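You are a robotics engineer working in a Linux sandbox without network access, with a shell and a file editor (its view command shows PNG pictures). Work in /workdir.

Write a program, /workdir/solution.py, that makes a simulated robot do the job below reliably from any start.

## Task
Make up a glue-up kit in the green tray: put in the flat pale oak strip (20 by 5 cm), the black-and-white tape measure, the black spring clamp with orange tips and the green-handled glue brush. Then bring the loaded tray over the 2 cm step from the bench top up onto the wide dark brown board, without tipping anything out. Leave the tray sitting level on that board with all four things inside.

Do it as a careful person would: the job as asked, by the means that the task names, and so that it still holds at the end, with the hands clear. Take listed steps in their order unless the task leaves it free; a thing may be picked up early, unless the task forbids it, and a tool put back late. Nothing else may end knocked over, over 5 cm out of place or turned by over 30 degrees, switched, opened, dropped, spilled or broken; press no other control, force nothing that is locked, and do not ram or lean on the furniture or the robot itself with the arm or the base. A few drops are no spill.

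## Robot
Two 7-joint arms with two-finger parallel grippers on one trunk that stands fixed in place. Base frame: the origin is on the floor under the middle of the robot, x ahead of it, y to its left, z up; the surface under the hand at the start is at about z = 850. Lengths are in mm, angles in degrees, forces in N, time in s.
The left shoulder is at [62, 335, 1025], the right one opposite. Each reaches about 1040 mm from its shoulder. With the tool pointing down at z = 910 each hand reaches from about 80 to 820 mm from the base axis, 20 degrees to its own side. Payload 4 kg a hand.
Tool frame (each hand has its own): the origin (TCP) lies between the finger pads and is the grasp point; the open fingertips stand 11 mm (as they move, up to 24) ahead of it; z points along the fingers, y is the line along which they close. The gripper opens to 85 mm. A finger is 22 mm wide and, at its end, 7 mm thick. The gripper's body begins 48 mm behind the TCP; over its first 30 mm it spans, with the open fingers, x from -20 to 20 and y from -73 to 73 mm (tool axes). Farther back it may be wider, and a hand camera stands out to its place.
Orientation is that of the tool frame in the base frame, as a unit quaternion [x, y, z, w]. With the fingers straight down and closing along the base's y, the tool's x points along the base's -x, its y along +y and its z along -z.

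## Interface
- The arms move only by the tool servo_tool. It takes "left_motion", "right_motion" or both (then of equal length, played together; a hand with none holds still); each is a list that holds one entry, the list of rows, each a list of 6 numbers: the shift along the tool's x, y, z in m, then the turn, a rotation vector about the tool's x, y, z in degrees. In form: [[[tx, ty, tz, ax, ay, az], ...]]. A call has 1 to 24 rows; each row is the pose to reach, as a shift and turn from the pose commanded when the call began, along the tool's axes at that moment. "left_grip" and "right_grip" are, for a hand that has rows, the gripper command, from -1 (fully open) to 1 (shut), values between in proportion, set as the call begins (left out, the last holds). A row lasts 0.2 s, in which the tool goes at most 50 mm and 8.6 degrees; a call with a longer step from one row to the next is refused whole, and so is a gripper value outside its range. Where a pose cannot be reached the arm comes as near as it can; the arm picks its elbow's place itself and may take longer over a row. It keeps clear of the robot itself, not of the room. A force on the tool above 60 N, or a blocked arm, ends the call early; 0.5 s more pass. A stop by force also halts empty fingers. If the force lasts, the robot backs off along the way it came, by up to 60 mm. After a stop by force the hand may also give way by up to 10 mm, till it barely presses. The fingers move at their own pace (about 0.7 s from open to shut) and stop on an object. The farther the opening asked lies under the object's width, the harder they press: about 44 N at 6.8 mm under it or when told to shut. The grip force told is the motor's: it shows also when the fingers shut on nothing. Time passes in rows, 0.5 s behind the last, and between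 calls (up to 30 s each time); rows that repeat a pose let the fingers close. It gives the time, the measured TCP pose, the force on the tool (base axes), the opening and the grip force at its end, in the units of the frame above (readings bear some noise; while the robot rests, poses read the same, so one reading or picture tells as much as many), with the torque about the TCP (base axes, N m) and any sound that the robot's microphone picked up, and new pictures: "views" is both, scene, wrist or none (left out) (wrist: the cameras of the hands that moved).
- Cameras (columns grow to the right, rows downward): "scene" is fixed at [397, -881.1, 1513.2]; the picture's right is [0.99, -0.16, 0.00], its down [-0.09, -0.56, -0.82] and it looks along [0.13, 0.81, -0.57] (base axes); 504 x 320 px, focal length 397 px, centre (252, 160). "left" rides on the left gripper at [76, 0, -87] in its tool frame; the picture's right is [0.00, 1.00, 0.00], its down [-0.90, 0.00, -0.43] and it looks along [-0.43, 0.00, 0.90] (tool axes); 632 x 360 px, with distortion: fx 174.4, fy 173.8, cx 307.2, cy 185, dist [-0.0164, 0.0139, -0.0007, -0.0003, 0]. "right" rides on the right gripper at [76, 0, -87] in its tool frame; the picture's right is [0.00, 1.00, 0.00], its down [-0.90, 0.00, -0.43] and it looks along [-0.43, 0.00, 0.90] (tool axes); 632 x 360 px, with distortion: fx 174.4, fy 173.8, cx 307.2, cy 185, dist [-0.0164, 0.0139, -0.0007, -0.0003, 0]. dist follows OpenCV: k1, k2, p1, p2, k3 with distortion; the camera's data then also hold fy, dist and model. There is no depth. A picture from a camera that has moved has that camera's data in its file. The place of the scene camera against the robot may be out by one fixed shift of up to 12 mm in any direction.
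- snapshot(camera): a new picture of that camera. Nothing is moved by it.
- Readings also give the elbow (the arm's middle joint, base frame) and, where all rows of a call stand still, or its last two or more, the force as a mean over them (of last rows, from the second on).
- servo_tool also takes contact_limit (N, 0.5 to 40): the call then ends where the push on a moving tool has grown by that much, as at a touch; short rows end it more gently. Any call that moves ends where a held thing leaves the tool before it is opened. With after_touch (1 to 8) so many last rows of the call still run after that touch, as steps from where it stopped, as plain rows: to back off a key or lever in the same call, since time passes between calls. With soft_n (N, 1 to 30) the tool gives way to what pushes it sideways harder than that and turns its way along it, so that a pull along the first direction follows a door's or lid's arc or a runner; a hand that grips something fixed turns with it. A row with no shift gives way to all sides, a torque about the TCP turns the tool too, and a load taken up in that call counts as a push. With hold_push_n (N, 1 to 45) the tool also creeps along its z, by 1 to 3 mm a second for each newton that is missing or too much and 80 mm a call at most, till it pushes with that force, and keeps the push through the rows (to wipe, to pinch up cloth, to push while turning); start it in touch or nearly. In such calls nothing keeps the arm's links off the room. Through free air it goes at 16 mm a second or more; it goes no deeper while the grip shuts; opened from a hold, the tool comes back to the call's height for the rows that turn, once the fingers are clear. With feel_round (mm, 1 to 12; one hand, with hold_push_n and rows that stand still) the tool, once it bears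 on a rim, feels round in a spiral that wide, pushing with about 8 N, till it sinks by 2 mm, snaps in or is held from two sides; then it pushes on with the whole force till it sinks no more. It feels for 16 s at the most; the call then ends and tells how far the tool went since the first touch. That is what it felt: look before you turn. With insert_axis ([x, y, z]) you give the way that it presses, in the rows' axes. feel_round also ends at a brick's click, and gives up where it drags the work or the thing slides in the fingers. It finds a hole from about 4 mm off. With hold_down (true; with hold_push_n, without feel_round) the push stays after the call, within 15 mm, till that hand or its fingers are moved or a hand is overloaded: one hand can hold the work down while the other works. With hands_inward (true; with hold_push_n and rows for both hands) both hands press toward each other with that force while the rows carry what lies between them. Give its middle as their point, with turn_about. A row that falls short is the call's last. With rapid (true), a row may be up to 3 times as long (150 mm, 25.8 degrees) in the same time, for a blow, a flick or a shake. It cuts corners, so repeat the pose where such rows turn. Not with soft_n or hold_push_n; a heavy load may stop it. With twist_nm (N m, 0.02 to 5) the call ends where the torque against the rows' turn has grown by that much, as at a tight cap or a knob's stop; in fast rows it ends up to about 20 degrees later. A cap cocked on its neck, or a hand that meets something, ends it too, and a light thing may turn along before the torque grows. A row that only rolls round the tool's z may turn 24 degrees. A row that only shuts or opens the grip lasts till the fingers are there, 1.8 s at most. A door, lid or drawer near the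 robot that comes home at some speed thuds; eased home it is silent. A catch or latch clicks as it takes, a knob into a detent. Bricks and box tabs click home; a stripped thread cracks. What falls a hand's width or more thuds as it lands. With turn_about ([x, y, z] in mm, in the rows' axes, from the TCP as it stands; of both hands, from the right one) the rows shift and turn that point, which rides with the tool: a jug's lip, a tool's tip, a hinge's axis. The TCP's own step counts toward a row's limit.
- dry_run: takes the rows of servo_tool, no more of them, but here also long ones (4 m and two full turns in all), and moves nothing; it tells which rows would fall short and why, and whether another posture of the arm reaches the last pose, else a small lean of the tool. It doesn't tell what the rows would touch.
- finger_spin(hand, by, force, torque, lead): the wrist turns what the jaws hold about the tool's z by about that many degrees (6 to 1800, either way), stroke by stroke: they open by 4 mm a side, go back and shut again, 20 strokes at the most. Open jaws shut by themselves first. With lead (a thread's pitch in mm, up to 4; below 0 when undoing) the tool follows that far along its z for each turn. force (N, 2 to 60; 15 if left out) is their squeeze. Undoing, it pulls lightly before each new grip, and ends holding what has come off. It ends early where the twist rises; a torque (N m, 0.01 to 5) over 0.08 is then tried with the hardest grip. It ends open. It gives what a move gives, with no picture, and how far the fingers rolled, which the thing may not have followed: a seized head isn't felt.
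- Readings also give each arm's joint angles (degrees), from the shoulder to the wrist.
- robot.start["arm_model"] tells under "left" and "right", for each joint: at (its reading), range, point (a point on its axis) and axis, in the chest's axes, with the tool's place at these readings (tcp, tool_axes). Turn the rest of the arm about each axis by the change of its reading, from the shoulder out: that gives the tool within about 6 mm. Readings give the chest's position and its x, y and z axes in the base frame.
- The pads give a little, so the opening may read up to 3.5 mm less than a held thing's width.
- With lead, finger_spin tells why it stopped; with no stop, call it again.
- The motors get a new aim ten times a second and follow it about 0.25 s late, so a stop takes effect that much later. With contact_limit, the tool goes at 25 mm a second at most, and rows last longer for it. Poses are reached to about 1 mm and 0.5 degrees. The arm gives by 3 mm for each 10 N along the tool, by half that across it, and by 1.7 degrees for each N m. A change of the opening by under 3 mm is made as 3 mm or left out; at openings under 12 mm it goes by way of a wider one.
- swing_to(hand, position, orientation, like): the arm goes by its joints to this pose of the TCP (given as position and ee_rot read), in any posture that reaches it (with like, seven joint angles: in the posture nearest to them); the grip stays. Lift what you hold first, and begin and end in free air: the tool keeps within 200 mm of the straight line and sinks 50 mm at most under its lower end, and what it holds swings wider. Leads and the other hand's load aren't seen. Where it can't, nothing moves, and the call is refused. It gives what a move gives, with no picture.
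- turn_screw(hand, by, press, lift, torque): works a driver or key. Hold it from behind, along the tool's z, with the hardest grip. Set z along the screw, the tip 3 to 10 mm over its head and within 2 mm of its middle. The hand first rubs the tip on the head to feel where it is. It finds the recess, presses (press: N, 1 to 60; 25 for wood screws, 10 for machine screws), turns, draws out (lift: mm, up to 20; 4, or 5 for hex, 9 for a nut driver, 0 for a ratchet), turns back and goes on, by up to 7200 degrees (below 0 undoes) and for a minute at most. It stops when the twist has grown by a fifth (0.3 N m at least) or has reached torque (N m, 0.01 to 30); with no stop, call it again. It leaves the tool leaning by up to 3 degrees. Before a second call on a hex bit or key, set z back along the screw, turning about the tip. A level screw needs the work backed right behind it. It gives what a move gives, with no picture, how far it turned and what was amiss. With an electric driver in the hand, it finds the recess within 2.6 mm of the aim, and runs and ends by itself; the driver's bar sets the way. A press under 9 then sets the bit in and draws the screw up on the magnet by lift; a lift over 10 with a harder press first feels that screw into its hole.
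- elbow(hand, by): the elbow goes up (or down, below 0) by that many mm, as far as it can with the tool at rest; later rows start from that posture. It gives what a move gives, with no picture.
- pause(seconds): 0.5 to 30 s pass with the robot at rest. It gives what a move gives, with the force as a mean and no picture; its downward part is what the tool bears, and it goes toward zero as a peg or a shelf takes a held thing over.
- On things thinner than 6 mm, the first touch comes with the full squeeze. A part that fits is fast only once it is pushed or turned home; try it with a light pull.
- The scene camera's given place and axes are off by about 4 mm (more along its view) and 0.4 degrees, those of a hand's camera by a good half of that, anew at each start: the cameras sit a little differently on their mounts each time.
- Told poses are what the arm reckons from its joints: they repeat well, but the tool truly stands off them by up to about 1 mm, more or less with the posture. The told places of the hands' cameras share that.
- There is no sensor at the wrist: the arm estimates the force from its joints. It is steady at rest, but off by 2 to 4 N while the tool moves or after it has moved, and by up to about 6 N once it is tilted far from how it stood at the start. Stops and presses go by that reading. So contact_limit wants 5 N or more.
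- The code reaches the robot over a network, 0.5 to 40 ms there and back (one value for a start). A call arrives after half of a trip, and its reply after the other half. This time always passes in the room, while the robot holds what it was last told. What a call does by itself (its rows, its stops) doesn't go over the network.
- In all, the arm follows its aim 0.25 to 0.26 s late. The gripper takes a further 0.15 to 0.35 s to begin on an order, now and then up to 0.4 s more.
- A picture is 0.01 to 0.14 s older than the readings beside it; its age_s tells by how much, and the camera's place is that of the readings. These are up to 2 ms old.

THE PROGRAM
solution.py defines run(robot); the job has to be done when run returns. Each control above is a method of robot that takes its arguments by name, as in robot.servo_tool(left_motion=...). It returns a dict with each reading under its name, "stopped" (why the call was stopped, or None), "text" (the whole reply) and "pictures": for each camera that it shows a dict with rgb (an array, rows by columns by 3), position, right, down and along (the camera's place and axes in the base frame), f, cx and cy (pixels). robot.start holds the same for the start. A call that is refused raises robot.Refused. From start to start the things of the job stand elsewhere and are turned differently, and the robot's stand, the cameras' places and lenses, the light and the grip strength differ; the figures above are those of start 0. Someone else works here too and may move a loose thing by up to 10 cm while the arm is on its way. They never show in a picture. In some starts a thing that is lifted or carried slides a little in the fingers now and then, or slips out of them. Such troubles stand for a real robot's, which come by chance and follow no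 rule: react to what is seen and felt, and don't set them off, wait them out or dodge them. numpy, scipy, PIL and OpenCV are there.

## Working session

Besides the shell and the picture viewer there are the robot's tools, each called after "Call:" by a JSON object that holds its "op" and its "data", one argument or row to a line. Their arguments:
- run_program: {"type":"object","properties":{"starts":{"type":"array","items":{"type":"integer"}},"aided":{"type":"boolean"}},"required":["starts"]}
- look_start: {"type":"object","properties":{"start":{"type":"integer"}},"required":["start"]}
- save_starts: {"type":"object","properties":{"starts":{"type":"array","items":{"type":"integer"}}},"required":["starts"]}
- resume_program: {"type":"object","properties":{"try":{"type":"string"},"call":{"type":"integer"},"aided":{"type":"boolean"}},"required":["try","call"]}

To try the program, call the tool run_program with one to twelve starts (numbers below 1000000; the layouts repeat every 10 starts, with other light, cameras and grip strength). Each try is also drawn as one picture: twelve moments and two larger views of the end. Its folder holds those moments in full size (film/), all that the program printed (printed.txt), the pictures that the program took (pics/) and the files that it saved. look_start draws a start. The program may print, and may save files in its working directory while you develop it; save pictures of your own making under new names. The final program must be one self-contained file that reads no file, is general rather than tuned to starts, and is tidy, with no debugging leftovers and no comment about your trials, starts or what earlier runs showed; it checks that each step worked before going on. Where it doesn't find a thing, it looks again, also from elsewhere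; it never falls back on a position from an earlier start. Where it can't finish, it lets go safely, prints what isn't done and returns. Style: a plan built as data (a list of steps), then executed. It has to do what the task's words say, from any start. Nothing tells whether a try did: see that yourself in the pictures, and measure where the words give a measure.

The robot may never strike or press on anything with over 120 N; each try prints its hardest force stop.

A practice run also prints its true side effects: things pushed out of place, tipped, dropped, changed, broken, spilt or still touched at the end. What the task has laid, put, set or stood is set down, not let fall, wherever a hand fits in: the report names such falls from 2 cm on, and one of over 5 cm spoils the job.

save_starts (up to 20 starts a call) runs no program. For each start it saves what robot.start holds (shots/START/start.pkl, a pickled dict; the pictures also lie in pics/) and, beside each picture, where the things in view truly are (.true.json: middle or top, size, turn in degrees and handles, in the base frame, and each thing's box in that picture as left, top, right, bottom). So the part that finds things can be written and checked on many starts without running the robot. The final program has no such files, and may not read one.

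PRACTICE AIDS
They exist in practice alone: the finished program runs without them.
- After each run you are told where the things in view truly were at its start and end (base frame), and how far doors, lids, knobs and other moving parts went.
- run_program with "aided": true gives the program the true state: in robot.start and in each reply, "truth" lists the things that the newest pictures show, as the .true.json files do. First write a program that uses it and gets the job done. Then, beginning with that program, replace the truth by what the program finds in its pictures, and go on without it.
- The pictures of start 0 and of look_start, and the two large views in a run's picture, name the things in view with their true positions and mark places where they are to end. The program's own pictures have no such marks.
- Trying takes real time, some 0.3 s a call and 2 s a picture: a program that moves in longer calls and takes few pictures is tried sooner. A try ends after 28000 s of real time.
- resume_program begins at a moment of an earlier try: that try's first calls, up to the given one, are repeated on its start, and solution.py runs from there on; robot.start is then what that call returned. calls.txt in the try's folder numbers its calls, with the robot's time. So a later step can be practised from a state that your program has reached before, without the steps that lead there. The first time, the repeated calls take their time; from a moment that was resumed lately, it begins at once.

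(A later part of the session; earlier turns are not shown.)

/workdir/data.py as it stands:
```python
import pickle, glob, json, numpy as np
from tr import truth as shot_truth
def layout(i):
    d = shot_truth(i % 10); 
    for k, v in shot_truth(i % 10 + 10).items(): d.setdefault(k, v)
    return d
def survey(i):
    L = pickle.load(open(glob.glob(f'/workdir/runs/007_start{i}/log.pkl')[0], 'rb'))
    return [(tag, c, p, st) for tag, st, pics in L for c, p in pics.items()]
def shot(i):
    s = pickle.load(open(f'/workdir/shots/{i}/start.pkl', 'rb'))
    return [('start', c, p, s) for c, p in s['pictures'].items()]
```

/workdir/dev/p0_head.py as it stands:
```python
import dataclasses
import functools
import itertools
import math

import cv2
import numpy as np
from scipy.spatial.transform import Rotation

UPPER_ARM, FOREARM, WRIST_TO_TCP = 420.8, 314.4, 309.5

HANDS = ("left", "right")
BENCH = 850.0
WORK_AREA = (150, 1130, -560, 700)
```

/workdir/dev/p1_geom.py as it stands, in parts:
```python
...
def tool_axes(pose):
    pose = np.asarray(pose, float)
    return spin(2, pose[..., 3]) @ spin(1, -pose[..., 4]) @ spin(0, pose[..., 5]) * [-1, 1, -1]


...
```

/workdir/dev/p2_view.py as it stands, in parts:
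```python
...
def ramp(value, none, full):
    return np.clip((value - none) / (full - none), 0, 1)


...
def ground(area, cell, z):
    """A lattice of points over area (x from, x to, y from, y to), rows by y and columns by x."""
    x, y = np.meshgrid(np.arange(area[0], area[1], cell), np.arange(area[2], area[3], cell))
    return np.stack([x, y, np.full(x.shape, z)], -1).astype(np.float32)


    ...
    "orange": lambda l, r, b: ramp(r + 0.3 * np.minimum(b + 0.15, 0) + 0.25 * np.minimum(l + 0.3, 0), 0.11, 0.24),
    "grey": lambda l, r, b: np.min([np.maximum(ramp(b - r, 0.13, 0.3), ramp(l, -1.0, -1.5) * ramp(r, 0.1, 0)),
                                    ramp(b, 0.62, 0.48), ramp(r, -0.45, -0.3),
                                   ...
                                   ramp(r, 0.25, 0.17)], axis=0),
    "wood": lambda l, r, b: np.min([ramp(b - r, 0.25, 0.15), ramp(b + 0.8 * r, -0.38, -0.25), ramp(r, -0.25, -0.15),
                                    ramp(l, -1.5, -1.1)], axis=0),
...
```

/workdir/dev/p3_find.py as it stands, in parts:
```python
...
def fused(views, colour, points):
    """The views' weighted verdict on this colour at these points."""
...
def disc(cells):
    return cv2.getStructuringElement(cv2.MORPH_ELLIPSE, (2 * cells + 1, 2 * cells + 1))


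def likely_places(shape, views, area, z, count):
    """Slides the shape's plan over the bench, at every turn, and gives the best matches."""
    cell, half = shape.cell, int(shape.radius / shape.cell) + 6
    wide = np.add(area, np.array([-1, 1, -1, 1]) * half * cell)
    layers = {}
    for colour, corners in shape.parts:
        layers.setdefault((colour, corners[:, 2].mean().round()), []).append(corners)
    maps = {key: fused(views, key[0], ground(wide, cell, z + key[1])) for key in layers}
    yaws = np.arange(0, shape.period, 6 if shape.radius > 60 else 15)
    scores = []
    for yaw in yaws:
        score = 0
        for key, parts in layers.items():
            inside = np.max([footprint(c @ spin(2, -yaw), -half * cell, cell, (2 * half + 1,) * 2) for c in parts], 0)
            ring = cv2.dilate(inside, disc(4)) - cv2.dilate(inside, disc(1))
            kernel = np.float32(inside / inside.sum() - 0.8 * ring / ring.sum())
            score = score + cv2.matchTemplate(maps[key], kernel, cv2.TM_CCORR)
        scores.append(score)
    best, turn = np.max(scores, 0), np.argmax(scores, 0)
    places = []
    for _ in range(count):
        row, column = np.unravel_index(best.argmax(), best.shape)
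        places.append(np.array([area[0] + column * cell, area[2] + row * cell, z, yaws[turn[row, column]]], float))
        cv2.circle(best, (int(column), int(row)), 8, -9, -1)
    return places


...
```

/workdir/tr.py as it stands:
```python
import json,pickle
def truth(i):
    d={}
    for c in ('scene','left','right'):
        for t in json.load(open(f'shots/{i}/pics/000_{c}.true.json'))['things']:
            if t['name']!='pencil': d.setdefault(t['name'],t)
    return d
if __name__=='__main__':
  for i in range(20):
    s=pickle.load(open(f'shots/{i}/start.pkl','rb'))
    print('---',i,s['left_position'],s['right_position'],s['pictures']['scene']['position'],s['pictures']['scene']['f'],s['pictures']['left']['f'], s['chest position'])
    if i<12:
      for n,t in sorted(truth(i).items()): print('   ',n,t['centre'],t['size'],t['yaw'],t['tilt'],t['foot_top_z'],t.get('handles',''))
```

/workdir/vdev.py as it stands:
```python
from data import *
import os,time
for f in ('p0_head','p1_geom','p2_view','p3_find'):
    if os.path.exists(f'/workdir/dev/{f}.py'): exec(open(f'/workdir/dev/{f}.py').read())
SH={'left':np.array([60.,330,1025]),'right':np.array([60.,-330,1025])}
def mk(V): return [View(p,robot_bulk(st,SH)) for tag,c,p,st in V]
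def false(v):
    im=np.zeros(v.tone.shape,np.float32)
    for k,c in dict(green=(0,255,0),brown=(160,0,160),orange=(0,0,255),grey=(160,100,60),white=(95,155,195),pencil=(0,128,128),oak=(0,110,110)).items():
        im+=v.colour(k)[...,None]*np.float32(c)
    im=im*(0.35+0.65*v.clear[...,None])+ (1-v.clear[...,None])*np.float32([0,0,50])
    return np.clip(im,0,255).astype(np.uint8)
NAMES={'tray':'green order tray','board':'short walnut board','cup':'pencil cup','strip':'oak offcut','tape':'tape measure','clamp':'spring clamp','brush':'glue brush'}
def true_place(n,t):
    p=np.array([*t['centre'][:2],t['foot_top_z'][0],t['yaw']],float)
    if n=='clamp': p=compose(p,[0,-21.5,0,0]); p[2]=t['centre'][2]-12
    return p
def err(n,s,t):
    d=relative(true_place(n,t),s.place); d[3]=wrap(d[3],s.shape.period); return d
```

View /workdir/v/a.png

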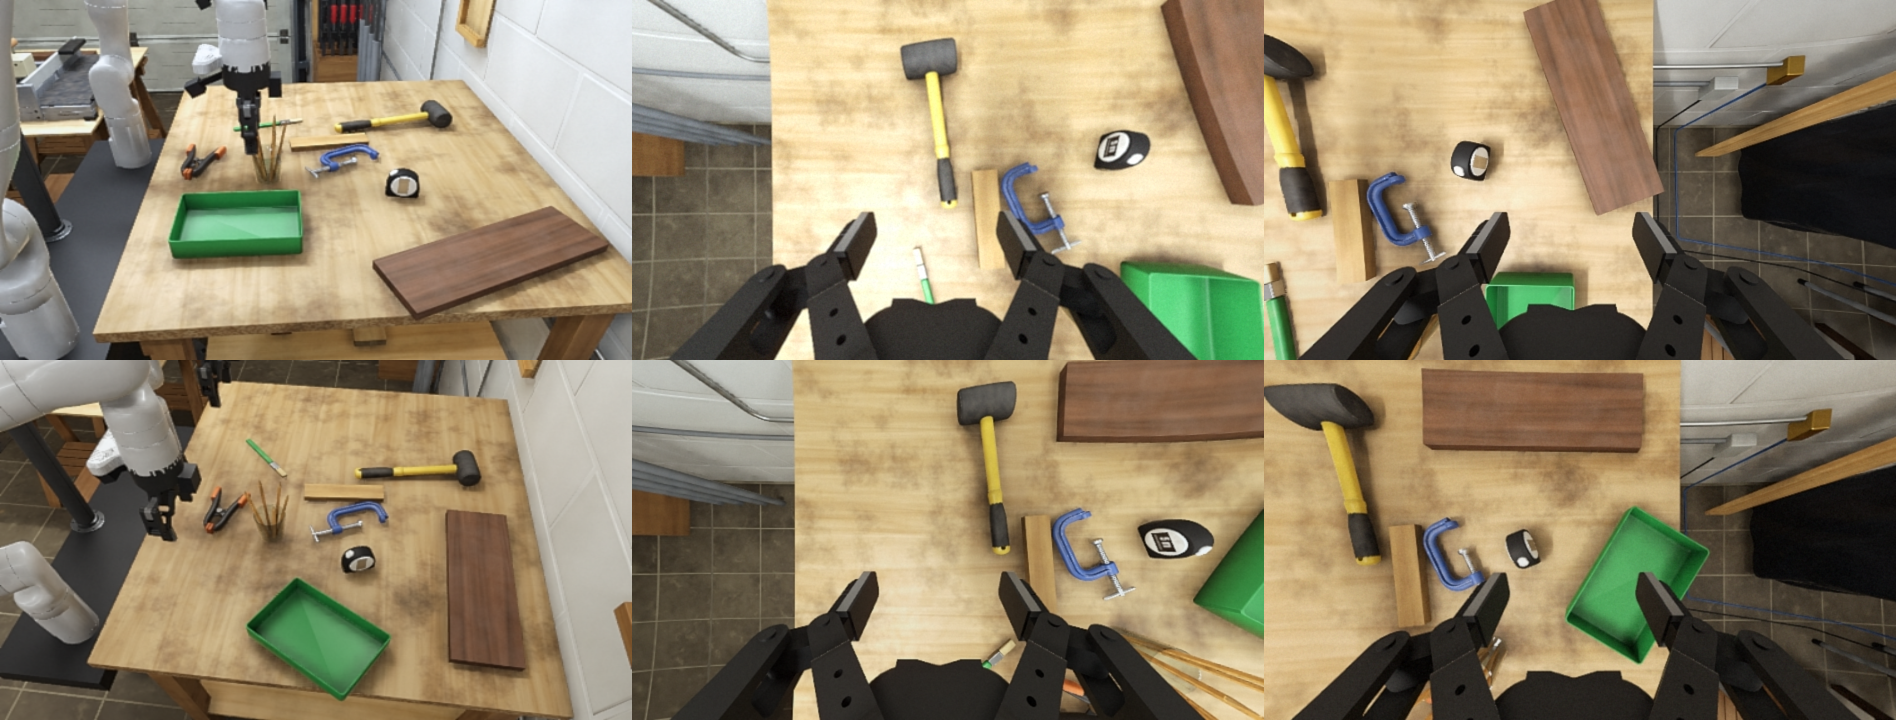

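View /workdir/start0/pics/000_scene.png

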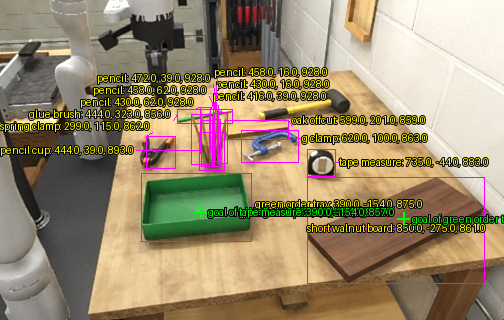

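```bash
cd /workdir; cat > dev/e7.py <<'EOF'

import pickle
def run(robot):
    st = dict(robot.start); log=[]
    SH={'left':np.array([60.,330,1025]),'right':np.array([60.,-330,1025])}
    def keep(r, tag):
        log.append((tag, {k:v for k,v in st.items() if k not in ('pictures','text')}, r['pictures']))
    def swing(h, p):
        p=np.array(p,float); az=math.degrees(math.atan2(p[1]-SH[h][1],p[0]-SH[h][0]))
        try:
            r=robot.swing_to(hand=h, position=p[:3].tolist(), orientation=Rotation.from_matrix(tool_axes(p)).as_quat().tolist(), like=[-az if h=='left' else az,20,0,80,0,60,0])
        except robot.Refused as e:
            print('refused',h,p,e); return
        st.update(r); print(h[0], st[h+'_position'], np.round(st[h+'_joint angles']), r['stopped'], r['t'])
    def snap(c,tag):
        r = robot.snapshot(camera=c); st.update(r); keep(r,tag)
    keep(robot.start,'start')
    for h,y in (('left',300),('right',-230)):
        for x in (420,680):
            swing(h,[x,y,1100,180,-25,0]); snap(h,'survey')
    swing('left',[300,560,1130,220,0,0]); swing('right',[240,-590,1130,125,0,0])
    snap('scene','park')
    pickle.dump(log, open('log.pkl','wb'))
    print(robot.start['arm_model']['left'] if abs(robot.start['left_position'][0]-357.7)<0.2 else '')
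EOF
cat dev/p0_head.py dev/p1_geom.py dev/e7.py > solution.py
```

```text
(no output)
```

Call:
{"op": "run_program", "data": {
  "starts": [30,31,32,33,34,35,36,37,38,39],
  "aided": true
}}

```text
start 30: the program ran to its end; ended at 30 s after 11 calls; force stops 0; side effects: none; picture: runs/008_start30/film.png
truly, at the start (base frame, mm): oak offcut middle [599.0, 201.0, 859.0], turned 5.0 degrees; green order tray middle [390.0, -154.0, 875.0], turned -1.0 degrees; glue brush middle [444.0, 323.0, 856.0], turned -166.0 degrees; spring clamp middle [299.0, 115.0, 862.0], turned -103.0 degrees; tape measure middle [735.0, -44.0, 883.0], turned 168.0 degrees; short walnut board middle [850.0, -275.0, 861.0], turned -160.0 degrees; pencil middle [430.0, 16.0, 928.0], turned -120.0 degrees; pencil middle [458.0, 16.0, 928.0], turned -60.0 degrees; pencil middle [416.0, 39.0, 928.0], turned 180.0 degrees; pencil middle [472.0, 39.0, 928.0], turned 0.0 degrees; pencil middle [430.0, 62.0, 928.0], turned 120.0 degrees; pencil middle [458.0, 62.0, 928.0], turned 60.0 degrees; pencil cup middle [444.0, 39.0, 893.0], turned 0.0 degrees; g clamp middle [620.0, 100.0, 863.0], turned 25.0 degrees
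truly, at the end (base frame, mm): oak offcut middle [599.0, 201.0, 859.0], turned 5.0 degrees; green order tray middle [390.0, -154.0, 875.0], turned -1.0 degrees; glue brush middle [444.0, 323.0, 856.0], turned -166.0 degrees; spring clamp middle [299.0, 115.0, 862.0], turned -103.0 degrees; tape measure middle [735.0, -44.0, 883.0], turned 168.0 degrees; short walnut board middle [850.0, -275.0, 861.0], turned -160.0 degrees
l [419.9, 300.3, 1099.4] [-13. -11. -16. 111.  -2.  55.  -2.] None 8.3
l [679.9, 299.9, 1099.1] [ 9. 25.  9. 70. -4. 60. -0.] None 10.9
r [419.7, -229.8, 1100.1] [ -8.  -8. -26. 108.   5.  55. -20.] None 20.1
r [680.0, -229.5, 1100.2] [18. 26. 11. 68. -1. 61. -9.] None 22.6
l [299.8, 559.6, 1130.4] [-40.   2.   4.  89.  -0.  89.   4.] None 25.6
r [239.9, -589.7, 1130.0] [-48.  -0.   8.  91.   0.  89.   1.] None 29.6

start 31: the program ran to its end; ended at 28 s after 11 calls; force stops 0; side effects: none; picture: runs/008_start31/film.png
truly, at the start (base frame, mm): oak offcut middle [630.0, 277.0, 859.0], turned 5.0 degrees; green order tray middle [577.0, -211.0, 875.0], turned 95.0 degrees; glue brush middle [428.0, 377.0, 856.0], turned -62.0 degrees; spring clamp middle [309.0, 39.0, 862.0], turned -171.0 degrees; tape measure middle [711.0, -17.0, 883.0], turned 33.0 degrees; short walnut board middle [862.0, -70.0, 861.0], turned -85.0 degrees; pencil middle [460.0, 92.0, 928.0], turned -120.0 degrees; pencil middle [488.0, 92.0, 928.0], turned -60.0 degrees; pencil middle [446.0, 115.0, 928.0], turned 180.0 degrees; pencil middle [502.0, 115.0, 928.0], turned 0.0 degrees; pencil middle [460.0, 138.0, 928.0], turned 120.0 degrees; pencil middle [488.0, 138.0, 928.0], turned 60.0 degrees; pencil cup middle [474.0, 115.0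, 893.0], turned 0.0 degrees
truly, at the end (base frame, mm): oak offcut middle [630.0, 277.0, 859.0], turned 5.0 degrees; green order tray middle [577.0, -211.0, 875.0], turned 95.0 degrees; glue brush middle [428.0, 377.0, 856.0], turned -62.0 degrees; spring clamp middle [309.0, 39.0, 862.0], turned -171.0 degrees; tape measure middle [711.0, -17.0, 883.0], turned 33.0 degrees; short walnut board middle [862.0, -70.0, 861.0], turned -85.0 degrees
l [419.9, 300.3, 1100.2] [-13. -11. -16. 111.  -2.  55.  -2.] None 7.3
l [680.4, 299.2, 1099.7] [ 9. 25.  9. 70. -4. 61. -0.] None 9.9
r [420.3, -229.9, 1100.2] [ -7.  -8. -25. 108.   6.  55. -21.] None 18.8
r [679.9, -230.0, 1099.7] [18. 26. 10. 68. -1. 62. -9.] None 21.3
l [299.8, 560.2, 1130.3] [-38.   2.   6.  89.  -0.  89.   4.] None 24.4
r [239.5, -589.7, 1130.3] [-48.  -0.   8.  91.   0.  89.   1.] None 28.4

start 32: the program ran to its end; ended at 30 s after 11 calls; force stops 0; side effects: none; picture: runs/008_start32/film.png
truly, at the start (base frame, mm): oak offcut middle [630.0, 96.0, 859.0], turned 5.0 degrees; green order tray middle [616.0, -343.0, 875.0], turned 149.0 degrees; glue brush middle [406.0, 217.0, 856.0], turned 132.0 degrees; spring clamp middle [360.0, -12.0, 862.0], turned -100.0 degrees; tape measure middle [682.0, -138.0, 883.0], turned -158.0 degrees; short walnut board middle [950.0, -155.0, 861.0], turned 89.0 degrees; pencil middle [460.0, -43.0, 928.0], turned 120.0 degrees; pencil middle [488.0, -43.0, 928.0], turned 60.0 degrees; pencil middle [446.0, -66.0, 928.0], turned 180.0 degrees; pencil middle [502.0, -66.0, 928.0], turned 0.0 degrees; pencil middle [460.0, -89.0, 928.0], turned -120.0 degrees; pencil middle [488.0, -89.0, 928.0], turned -60.0 degrees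; pencil cup middle [474.0, -66.0, 893.0], turned 0.0 degrees; g clamp middle [650.0, -5.0, 863.0], turned 25.0 degrees
truly, at the end (base frame, mm): oak offcut middle [630.0, 96.0, 859.0], turned 5.0 degrees; green order tray middle [616.0, -343.0, 875.0], turned 149.0 degrees; glue brush middle [406.0, 217.0, 856.0], turned 132.0 degrees; spring clamp middle [360.0, -12.0, 862.0], turned -100.0 degrees; tape measure middle [682.0, -138.0, 883.0], turned -158.0 degrees; short walnut board middle [950.0, -155.0, 861.0], turned 89.0 degrees
l [420.0, 300.5, 1100.2] [-12. -11. -15. 111.  -1.  54.  -3.] None 8.0
l [680.3, 300.2, 1099.7] [ 8. 25.  8. 70. -4. 60. -0.] None 10.6
r [419.9, -229.7, 1100.0] [ -6.  -8. -25. 109.   6.  55. -21.] None 20.0
r [680.0, -230.2, 1100.1] [18. 26. 11. 68. -1. 62. -8.] None 22.5
l [299.7, 559.8, 1130.4] [-39.   2.   5.  89.  -0.  89.   4.] None 25.6
r [239.9, -590.0, 1129.6] [-49.   0.   7.  91.   0.  89.   1.] None 29.6

start 33: the program ran to its end; ended at 30 s after 11 calls; force stops 0; side effects: none; picture: runs/008_start33/film.png
truly, at the start (base frame, mm): oak offcut middle [541.0, 443.0, 859.0], turned 102.0 degrees; green order tray middle [527.0, -178.0, 875.0], turned -73.0 degrees; glue brush middle [417.0, 400.0, 856.0], turned 66.0 degrees; spring clamp middle [337.0, 86.0, 862.0], turned 138.0 degrees; tape measure middle [758.0, 30.0, 883.0], turned 88.0 degrees; short walnut board middle [921.0, -41.0, 861.0], turned -101.0 degrees; pencil middle [460.0, 130.0, 928.0], turned 120.0 degrees; pencil middle [446.0, 107.0, 928.0], turned 180.0 degrees; pencil middle [488.0, 130.0, 928.0], turned 60.0 degrees; pencil middle [460.0, 84.0, 928.0], turned -120.0 degrees; pencil middle [502.0, 107.0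, 928.0], turned 0.0 degrees; pencil middle [488.0, 84.0, 928.0], turned -60.0 degrees; pencil cup middle [474.0, 107.0, 893.0], turned 0.0 degrees; g clamp middle [650.0, 168.0, 863.0], turned 25.0 degrees
truly, at the end (base frame, mm): oak offcut middle [541.0, 443.0, 859.0], turned 102.0 degrees; green order tray middle [527.0, -178.0, 875.0], turned -73.0 degrees; glue brush middle [417.0, 400.0, 856.0], turned 66.0 degrees; spring clamp middle [337.0, 86.0, 862.0], turned 138.0 degrees; tape measure middle [758.0, 30.0, 883.0], turned 88.0 degrees; short walnut board middle [921.0, -41.0, 861.0], turned -101.0 degrees
l [419.5, 300.1, 1100.0] [-14. -11. -17. 111.  -2.  55.  -2.] None 8.7
l [680.6, 300.2, 1099.2] [ 9. 25.  9. 70. -4. 61. -0.] None 11.3
r [420.5, -230.2, 1100.3] [ -5.  -8. -24. 108.   6.  56. -22.] None 20.2
r [680.5, -230.1, 1100.3] [18. 26. 11. 68. -1. 61. -9.] None 22.8
l [299.5, 559.9, 1130.0] [-40.   2.   5.  89.  -0.  89.   5.] None 25.9
r [239.9, -589.9, 1130.2] [-46.   0.  10.  91.   0.  89.   1.] None 29.9

start 34: the program ran to its end; ended at 29 s after 11 calls; force stops 0; side effects: none; picture: runs/008_start34/film.png
truly, at the start (base frame, mm): oak offcut middle [572.0, 360.0, 859.0], turned -105.0 degrees; green order tray middle [361.0, -323.0, 875.0], turned 103.0 degrees; glue brush middle [345.0, 199.0, 856.0], turned -179.0 degrees; spring clamp middle [318.0, -47.0, 862.0], turned 164.0 degrees; tape measure middle [532.0, -117.0, 883.0], turned 88.0 degrees; short walnut board middle [843.0, -365.0, 861.0], turned -179.0 degrees; pencil middle [463.0, 12.0, 928.0], turned 120.0 degrees; pencil middle [491.0, 12.0, 928.0], turned 60.0 degrees; pencil middle [449.0, -11.0, 928.0], turned 180.0 degrees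; pencil middle [505.0, -11.0, 928.0], turned 0.0 degrees; pencil middle [463.0, -34.0, 928.0], turned -120.0 degrees; pencil middle [491.0, -34.0, 928.0], turned -60.0 degrees; pencil cup middle [477.0, -11.0, 893.0], turned 0.0 degrees; g clamp middle [653.0, 50.0, 863.0], turned 25.0 degrees
truly, at the end (base frame, mm): oak offcut middle [572.0, 360.0, 859.0], turned -105.0 degrees; green order tray middle [361.0, -323.0, 875.0], turned 103.0 degrees; glue brush middle [345.0, 199.0, 856.0], turned -179.0 degrees; spring clamp middle [318.0, -47.0, 862.0], turned 164.0 degrees; tape measure middle [532.0, -117.0, 883.0], turned 88.0 degrees; short walnut board middle [843.0, -365.0, 861.0], turned -179.0 degrees
l [420.5, 300.1, 1100.5] [-13. -11. -16. 111.  -2.  55.  -2.] None 8.1
l [680.3, 300.1, 1099.3] [ 9. 25.  9. 70. -4. 61.  0.] None 10.7
r [419.9, -229.8, 1100.3] [ -6.  -8. -25. 108.   5.  56. -21.] None 19.4
r [680.3, -230.1, 1100.1] [17. 26. 10. 68. -1. 61. -9.] None 21.9
l [299.9, 559.8, 1130.0] [-39.   2.   5.  89.  -0.  89.   4.] None 25.0
r [240.0, -590.1, 1130.0] [-49.   0.   7.  91.  -0.  89.   1.] None 28.9

start 35: the program ran to its end; ended at 30 s after 11 calls; force stops 0; side effects: none; picture: runs/008_start35/film.png
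truly, at the start (base frame, mm): oak offcut middle [575.0, 372.0, 859.0], turned 90.0 degrees; green order tray middle [381.0, -197.0, 875.0], turned 106.0 degrees; glue brush middle [374.0, 329.0, 856.0], turned -152.0 degrees; spring clamp middle [312.0, 153.0, 862.0], turned 55.0 degrees; tape measure middle [588.0, -70.0, 883.0], turned -127.0 degrees; short walnut board middle [843.0, -208.0, 861.0], turned -105.0 degrees; pencil middle [510.0, 113.0, 928.0], turned 120.0 degrees; pencil middle [496.0, 90.0, 928.0], turned 180.0 degrees; pencil middle [538.0, 113.0, 928.0], turned 60.0 degrees; pencil middle [510.0, 67.0, 928.0], turned -120.0 degrees; pencil middle [552.0, 90.0, 928.0], turned 0.0 degrees; pencil middle [538.0, 67.0, 928.0], turned -60.0 degrees; pencil cup middle [524.0, 90.0, 893.0], turned 0.0 degrees; g clamp middle [700.0, 150.0, 863.0], turned 25.0 degrees
truly, at the end (base frame, mm): oak offcut middle [575.0, 372.0, 859.0], turned 90.0 degrees; green order tray middle [381.0, -197.0, 875.0], turned 106.0 degrees; glue brush middle [374.0, 329.0, 856.0], turned -152.0 degrees; spring clamp middle [312.0, 153.0, 862.0], turned 55.0 degrees; tape measure middle [588.0, -70.0, 883.0], turned -127.0 degrees; short walnut board middle [843.0, -208.0, 861.0], turned -105.0 degrees
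l [420.2, 300.2, 1099.6] [-14. -11. -16. 111.  -2.  55.  -2.] None 8.6
l [680.2, 299.9, 1100.3] [ 9. 25. 10. 70. -4. 61. -0.] None 11.3
r [420.4, -230.4, 1100.1] [ -8.  -8. -26. 108.   5.  55. -20.] None 20.3
r [680.4, -229.3, 1099.6] [18. 26. 11. 68. -2. 61. -9.] None 22.8
l [299.5, 560.1, 1130.4] [-41.   2.   4.  89.  -0.  89.   4.] None 25.8
r [239.5, -590.2, 1130.1] [-49.  -0.   7.  91.  -0.  89.   1.] None 29.8

start 36: the program ran to its end; ended at 30 s after 11 calls; force stops 0; side effects: none; picture: runs/008_start36/film.png
truly, at the start (base frame, mm): oak offcut middle [680.0, 272.0, 859.0], turned 5.0 degrees; green order tray middle [435.0, -234.0, 875.0], turned -117.0 degrees; glue brush middle [382.0, 269.0, 856.0], turned 43.0 degrees; spring clamp middle [265.0, 106.0, 864.0], turned -63.0 degrees; tape measure middle [582.0, -3.0, 883.0], turned 4.0 degrees; short walnut board middle [908.0, -163.0, 861.0], turned 11.0 degrees; pencil middle [496.0, 111.0, 928.0], turned 180.0 degrees; pencil middle [510.0, 134.0, 928.0], turned 120.0 degrees; pencil middle [510.0, 88.0, 928.0], turned -120.0 degrees; pencil middle [538.0, 134.0, 928.0], turned 60.0 degrees; pencil middle [538.0, 88.0, 928.0], turned -60.0 degrees; pencil middle [552.0, 111.0, 928.0], turned 0.0 degrees; pencil cup middle [524.0, 111.0, 893.0], turned 0.0 degrees; g clamp middle [700.0, 172.0, 863.0], turned 25.0 degrees
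truly, at the end (base frame, mm): oak offcut middle [680.0, 272.0, 859.0], turned 5.0 degrees; green order tray middle [435.0, -234.0, 875.0], turned -117.0 degrees; glue brush middle [382.0, 269.0, 856.0], turned 43.0 degrees; spring clamp middle [265.0, 106.0, 864.0], turned -63.0 degrees; tape measure middle [582.0, -3.0, 883.0], turned 4.0 degrees; short walnut board middle [908.0, -163.0, 861.0], turned 11.0 degrees
l [420.2, 300.3, 1100.5] [-13. -11. -15. 111.  -2.  55.  -2.] None 8.3
l [680.1, 299.8, 1099.7] [ 9. 25.  9. 70. -4. 61.  0.] None 10.8
r [420.5, -230.1, 1099.8] [ -7.  -8. -25. 108.   5.  55. -21.] None 20.2
r [680.8, -230.5, 1099.4] [17. 26. 10. 68. -1. 61. -8.] None 22.7
l [299.5, 560.1, 1129.9] [-41.   2.   3.  89.  -0.  89.   4.] None 25.8
r [239.5, -590.2, 1130.1] [-50.   0.   6.  91.   0.  89.   1.] None 29.7

start 37: the program ran to its end; ended at 29 s after 11 calls; force stops 0; side effects: none; picture: runs/008_start37/film.png
truly, at the start (base frame, mm): oak offcut middle [630.0, 316.0, 859.0], turned 102.0 degrees; green order tray middle [450.0, -274.0, 875.0], turned 97.0 degrees; glue brush middle [417.0, 321.0, 856.0], turned 148.0 degrees; spring clamp middle [379.0, 107.0, 862.0], turned 33.0 degrees; tape measure middle [654.0, -110.0, 883.0], turned -7.0 degrees; short walnut board middle [888.0, -234.0, 861.0], turned 112.0 degrees; pencil middle [510.0, 27.0, 928.0], turned -120.0 degrees; pencil middle [538.0, 27.0, 928.0], turned -60.0 degrees; pencil middle [496.0, 50.0, 928.0], turned 180.0 degrees; pencil middle [552.0, 50.0, 928.0], turned 0.0 degrees; pencil middle [510.0, 73.0, 928.0], turned 120.0 degrees; pencil middle [538.0, 73.0, 928.0], turned 60.0 degrees; pencil cup middle [524.0, 50.0, 893.0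], turned 0.0 degrees
truly, at the end (base frame, mm): oak offcut middle [630.0, 316.0, 859.0], turned 102.0 degrees; green order tray middle [450.0, -274.0, 875.0], turned 97.0 degrees; glue brush middle [417.0, 321.0, 856.0], turned 148.0 degrees; spring clamp middle [379.0, 107.0, 862.0], turned 33.0 degrees; tape measure middle [654.0, -110.0, 883.0], turned -7.0 degrees; short walnut board middle [888.0, -234.0, 861.0], turned 112.0 degrees
l [420.2, 300.3, 1100.2] [-12. -11. -14. 111.  -2.  55.  -3.] None 7.6
l [680.3, 300.3, 1099.6] [ 9. 25.  9. 70. -4. 61. -0.] None 10.1
r [419.9, -230.1, 1100.1] [ -9.  -8. -27. 108.   5.  55. -20.] None 19.4
r [680.6, -229.6, 1099.4] [18. 26. 11. 68. -1. 62. -9.] None 21.9
l [299.4, 560.4, 1130.6] [-41.   2.   3.  89.  -0.  89.   4.] None 25.0
r [239.4, -589.7, 1129.9] [-49.  -0.   7.  91.   0.  89.   0.] None 28.9

start 38: the program ran to its end; ended at 30 s after 11 calls; force stops 0; side effects: none; picture: runs/008_start38/film.png
truly, at the start (base frame, mm): oak offcut middle [630.0, 192.0, 859.0], turned 5.0 degrees; green order tray middle [372.0, -146.0, 875.0], turned 92.0 degrees; glue brush middle [494.0, 267.0, 856.0], turned 5.0 degrees; spring clamp middle [347.0, 159.0, 862.0], turned 129.0 degrees; tape measure middle [605.0, -66.0, 883.0], turned 56.0 degrees; short walnut board middle [870.0, -109.0, 861.0], turned 88.0 degrees; pencil middle [460.0, 7.0, 928.0], turned -120.0 degrees; pencil middle [460.0, 53.0, 928.0], turned 120.0 degrees; pencil middle [446.0, 30.0, 928.0], turned 180.0 degrees; pencil middle [488.0, 53.0, 928.0], turned 60.0 degrees; pencil middle [488.0, 7.0, 928.0], turned -60.0 degrees; pencil middle [502.0, 30.0, 928.0], turned 0.0 degrees; pencil cup middle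 [474.0, 30.0, 893.0], turned 0.0 degrees; g clamp middle [650.0, 91.0, 863.0], turned 25.0 degrees
truly, at the end (base frame, mm): oak offcut middle [630.0, 192.0, 859.0], turned 5.0 degrees; green order tray middle [372.0, -146.0, 875.0], turned 92.0 degrees; glue brush middle [494.0, 267.0, 856.0], turned 5.0 degrees; spring clamp middle [347.0, 159.0, 862.0], turned 129.0 degrees; tape measure middle [605.0, -66.0, 883.0], turned 56.0 degrees; short walnut board middle [870.0, -109.0, 861.0], turned 88.0 degrees
l [420.1, 300.0, 1100.0] [-13. -11. -16. 111.  -2.  54.  -2.] None 8.9
l [680.1, 300.5, 1099.7] [ 9. 25.  9. 70. -4. 61.  0.] None 11.6
r [420.3, -230.3, 1099.8] [ -7.  -8. -25. 108.   5.  55. -20.] None 20.5
r [680.0, -229.4, 1099.8] [18. 26. 11. 68. -1. 61. -8.] None 23.0
l [299.7, 560.2, 1130.4] [-41.   2.   3.  89.  -0.  89.   4.] None 26.1
r [239.2, -590.1, 1130.3] [-47.  -0.   8.  91.  -0.  89.   1.] None 30.0

start 39: the program ran to its end; ended at 30 s after 11 calls; force stops 0; side effects: none; picture: runs/008_start39/film.png
truly, at the start (base frame, mm): oak offcut middle [630.0, 190.0, 859.0], turned 5.0 degrees; green order tray middle [398.0, -217.0, 875.0], turned 27.0 degrees; glue brush middle [330.0, 322.0, 856.0], turned 179.0 degrees; spring clamp middle [265.0, 159.0, 862.0], turned 52.0 degrees; tape measure middle [624.0, -62.0, 883.0], turned 30.0 degrees; short walnut board middle [812.0, -288.0, 861.0], turned -150.0 degrees; pencil middle [460.0, 52.0, 928.0], turned 120.0 degrees; pencil middle [488.0, 52.0, 928.0], turned 60.0 degrees; pencil middle [446.0, 29.0, 928.0], turned 180.0 degrees; pencil middle [502.0, 29.0, 928.0], turned 0.0 degrees; pencil middle [460.0, 6.0, 928.0], turned -120.0 degrees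; pencil middle [488.0, 6.0, 928.0], turned -60.0 degrees; pencil cup middle [474.0, 29.0, 893.0], turned 0.0 degrees; g clamp middle [650.0, 90.0, 863.0], turned 25.0 degrees
truly, at the end (base frame, mm): oak offcut middle [630.0, 190.0, 859.0], turned 5.0 degrees; green order tray middle [398.0, -217.0, 875.0], turned 27.0 degrees; glue brush middle [330.0, 322.0, 856.0], turned 179.0 degrees; spring clamp middle [265.0, 159.0, 862.0], turned 52.0 degrees; tape measure middle [624.0, -62.0, 883.0], turned 30.0 degrees; short walnut board middle [812.0, -288.0, 861.0], turned -150.0 degrees
l [420.1, 299.8, 1099.8] [-13. -11. -16. 111.  -2.  55.  -3.] None 8.2
l [680.4, 300.0, 1099.4] [ 9. 25. 10. 70. -4. 60.  0.] None 10.7
r [420.4, -230.4, 1099.9] [ -6.  -8. -24. 108.   5.  55. -21.] None 20.0
r [679.9, -229.4, 1099.6] [18. 26. 11. 68. -1. 62. -9.] None 22.5
l [299.2, 560.5, 1129.9] [-39.   2.   5.  89.   0.  89.   4.] None 25.6
r [240.1, -589.5, 1130.0] [-47.  -0.   8.  91.   0.  89.   0.] None 29.6
```

```bash
cd /workdir; sed -i "s#runs/007_start{i}/log.pkl#runs/00[78]_start{i}/log.pkl#" data.py; python3 -c "
from vdev import *
ims=[]
for i in (31,34,36):
    V=survey(i)
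    ims.append(np.hstack([cv2.resize(p['rgb'][:,:,::-1],(632,360)) for t,c,p,s in [V[7],V[3],V[5]]]))
cv2.imwrite('v/a.png',np.vstack(ims))
"
```

```text
(no output)
```

View /workdir/v/a.png

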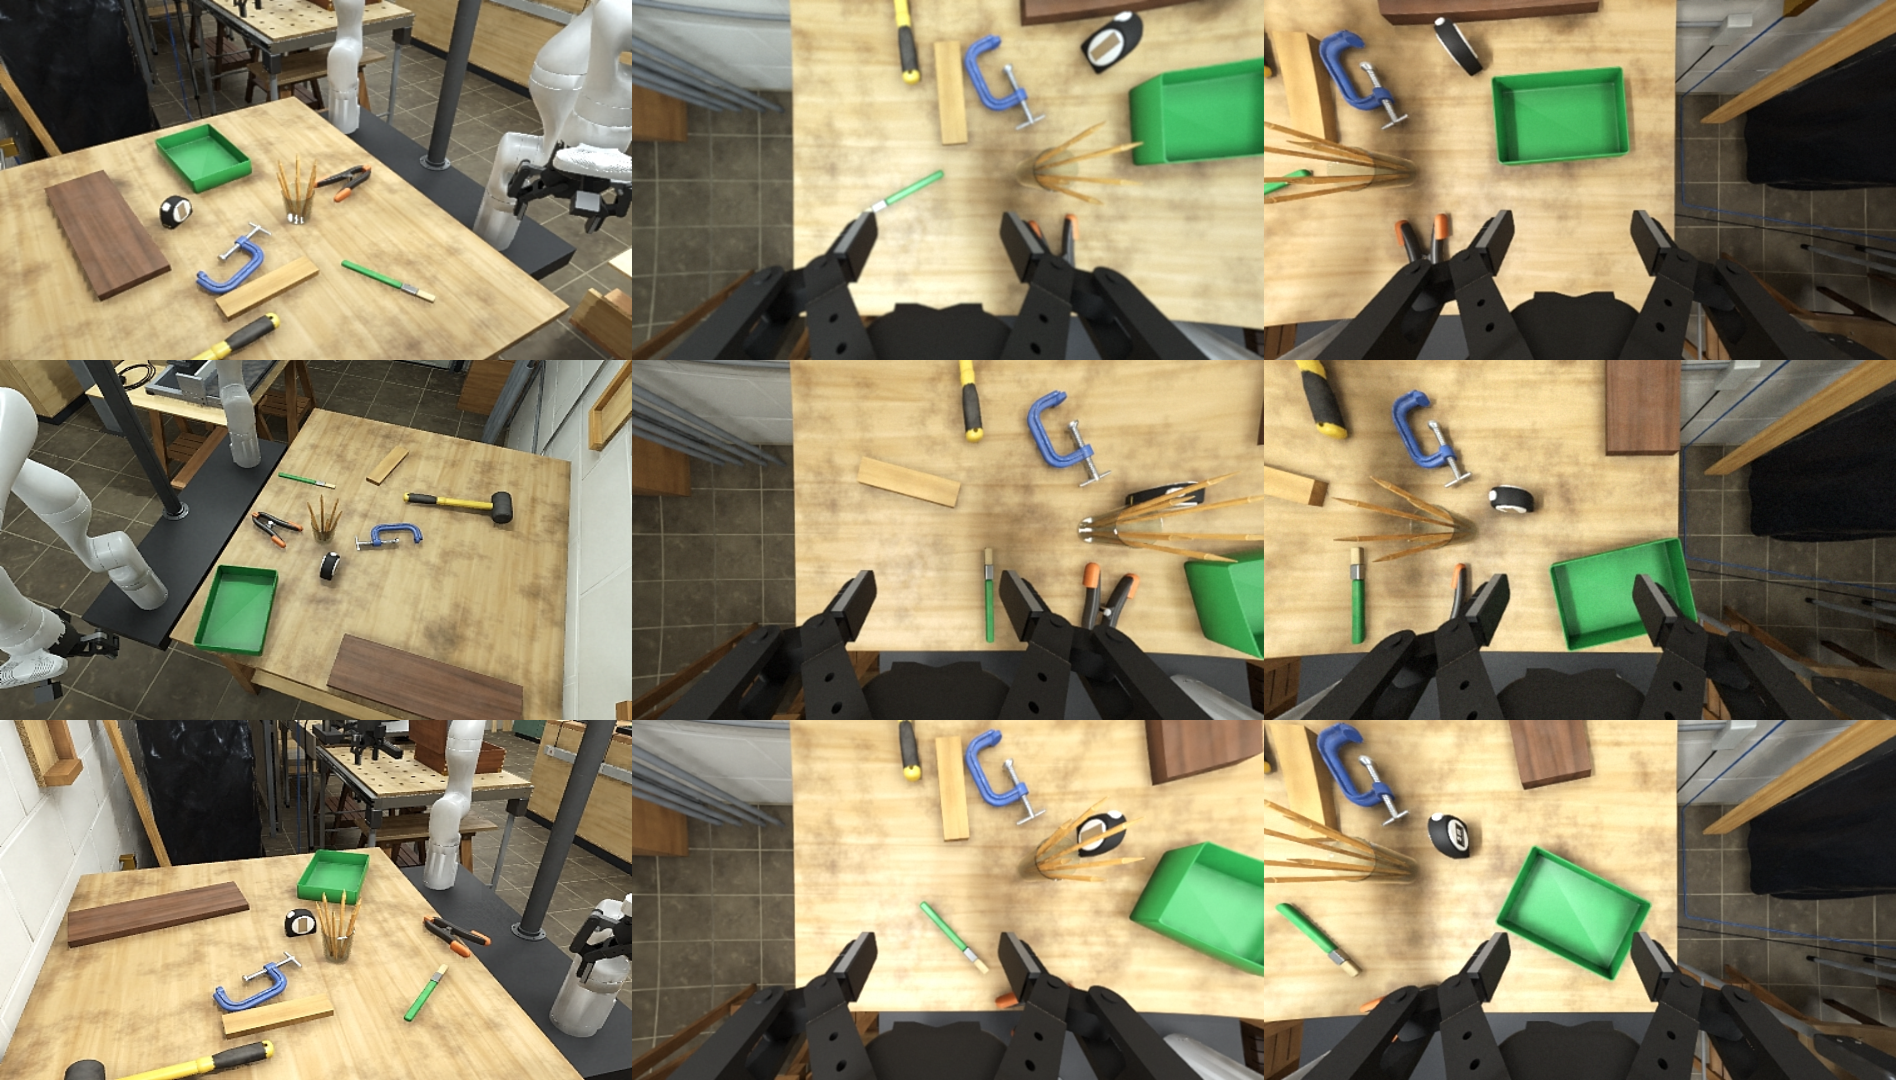

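```bash
cd /workdir; python3 - <<'EOF'
import re
s=open('dev/p2_view.py').read()
s=s.replace('''    "wood": lambda''','''    "bench": lambda l, r, b: np.min([ramp(l, -0.6, -0.4), ramp(abs(r), 0.16, 0.1), ramp(b - r, 0.22, 0.14),
                                     ramp(b, -0.3, -0.2)], axis=0),
    "wood": lambda''')
s=s.replace('''    "grey": lambda l, r, b: np.min([np.maximum(ramp(b - r, 0.13, 0.3), ramp(l, -1.0, -1.5) * ramp(r, 0.1, 0)),''','''    "grey": lambda l, r, b: np.min([np.maximum(ramp(b - r, 0.13, 0.3), ramp(l, -1.0, -1.5) * ramp(r, 0.22, 0.1)),''')
open('dev/p2_view.py','w').write(s)
s=open('dev/p3_find.py').read()
s=s.replace('''def likely_places(''','''def bench_area(views):
    """The bench top's extent: x from, x to, y from, y to."""
    points = ground(WORK_AREA, 5, BENCH)
    top = cv2.morphologyEx(np.uint8(fused(views, "bench", points) > 0.5), cv2.MORPH_OPEN, disc(5))
    _, labels, stats, _ = cv2.connectedComponentsWithStats(top)
    x, y, _ = points[labels == 1 + stats[1:, cv2.CC_STAT_AREA].argmax()].T
    return x.min(), x.max(), y.min(), y.max()


def likely_places(''')
open('dev/p3_find.py','w').write(s)
EOF
cat > t3.py <<'EOF'
from vdev import *
ims=[]
for i in range(30,40):
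    vs=mk(survey(i)); A=bench_area(vs); print(i,A)
    g=ground((100,1200,-600,750),4,BENCH)
    im=np.stack([fused(vs,'bench',g),fused(vs,'oak',g+[0,0,18]),fused(vs,'grey',g+[0,0,30])],-1)
    im=np.ascontiguousarray((im*255).astype(np.uint8))
    cv2.rectangle(im,(int((A[0]-100)/4),int((A[2]+600)/4)),(int((A[1]-100)/4),int((A[3]+600)/4)),(255,255,255),1)
    ims.append(im[::-1])
cv2.imwrite('v/a.png',np.vstack([np.hstack(ims[:5]),np.hstack(ims[5:])]))
EOF
python3 t3.py
```

```text
30 (np.float32(175.0), np.float32(1090.0), np.float32(-405.0), np.float32(645.0))
31 (np.float32(170.0), np.float32(1085.0), np.float32(-450.0), np.float32(600.0))
32 (np.float32(165.0), np.float32(1090.0), np.float32(-450.0), np.float32(600.0))
33 (np.float32(170.0), np.float32(1095.0), np.float32(-405.0), np.float32(650.0))
34 (np.float32(225.0), np.float32(1125.0), np.float32(-450.0), np.float32(620.0))
35 (np.float32(215.0), np.float32(1125.0), np.float32(-455.0), np.float32(600.0))
36 (np.float32(225.0), np.float32(1125.0), np.float32(-470.0), np.float32(600.0))
37 (np.float32(225.0), np.float32(1125.0), np.float32(-460.0), np.float32(600.0))
38 (np.float32(175.0), np.float32(1095.0), np.float32(-450.0), np.float32(595.0))
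39 (np.float32(165.0), np.float32(1095.0), np.float32(-495.0), np.float32(575.0))
```

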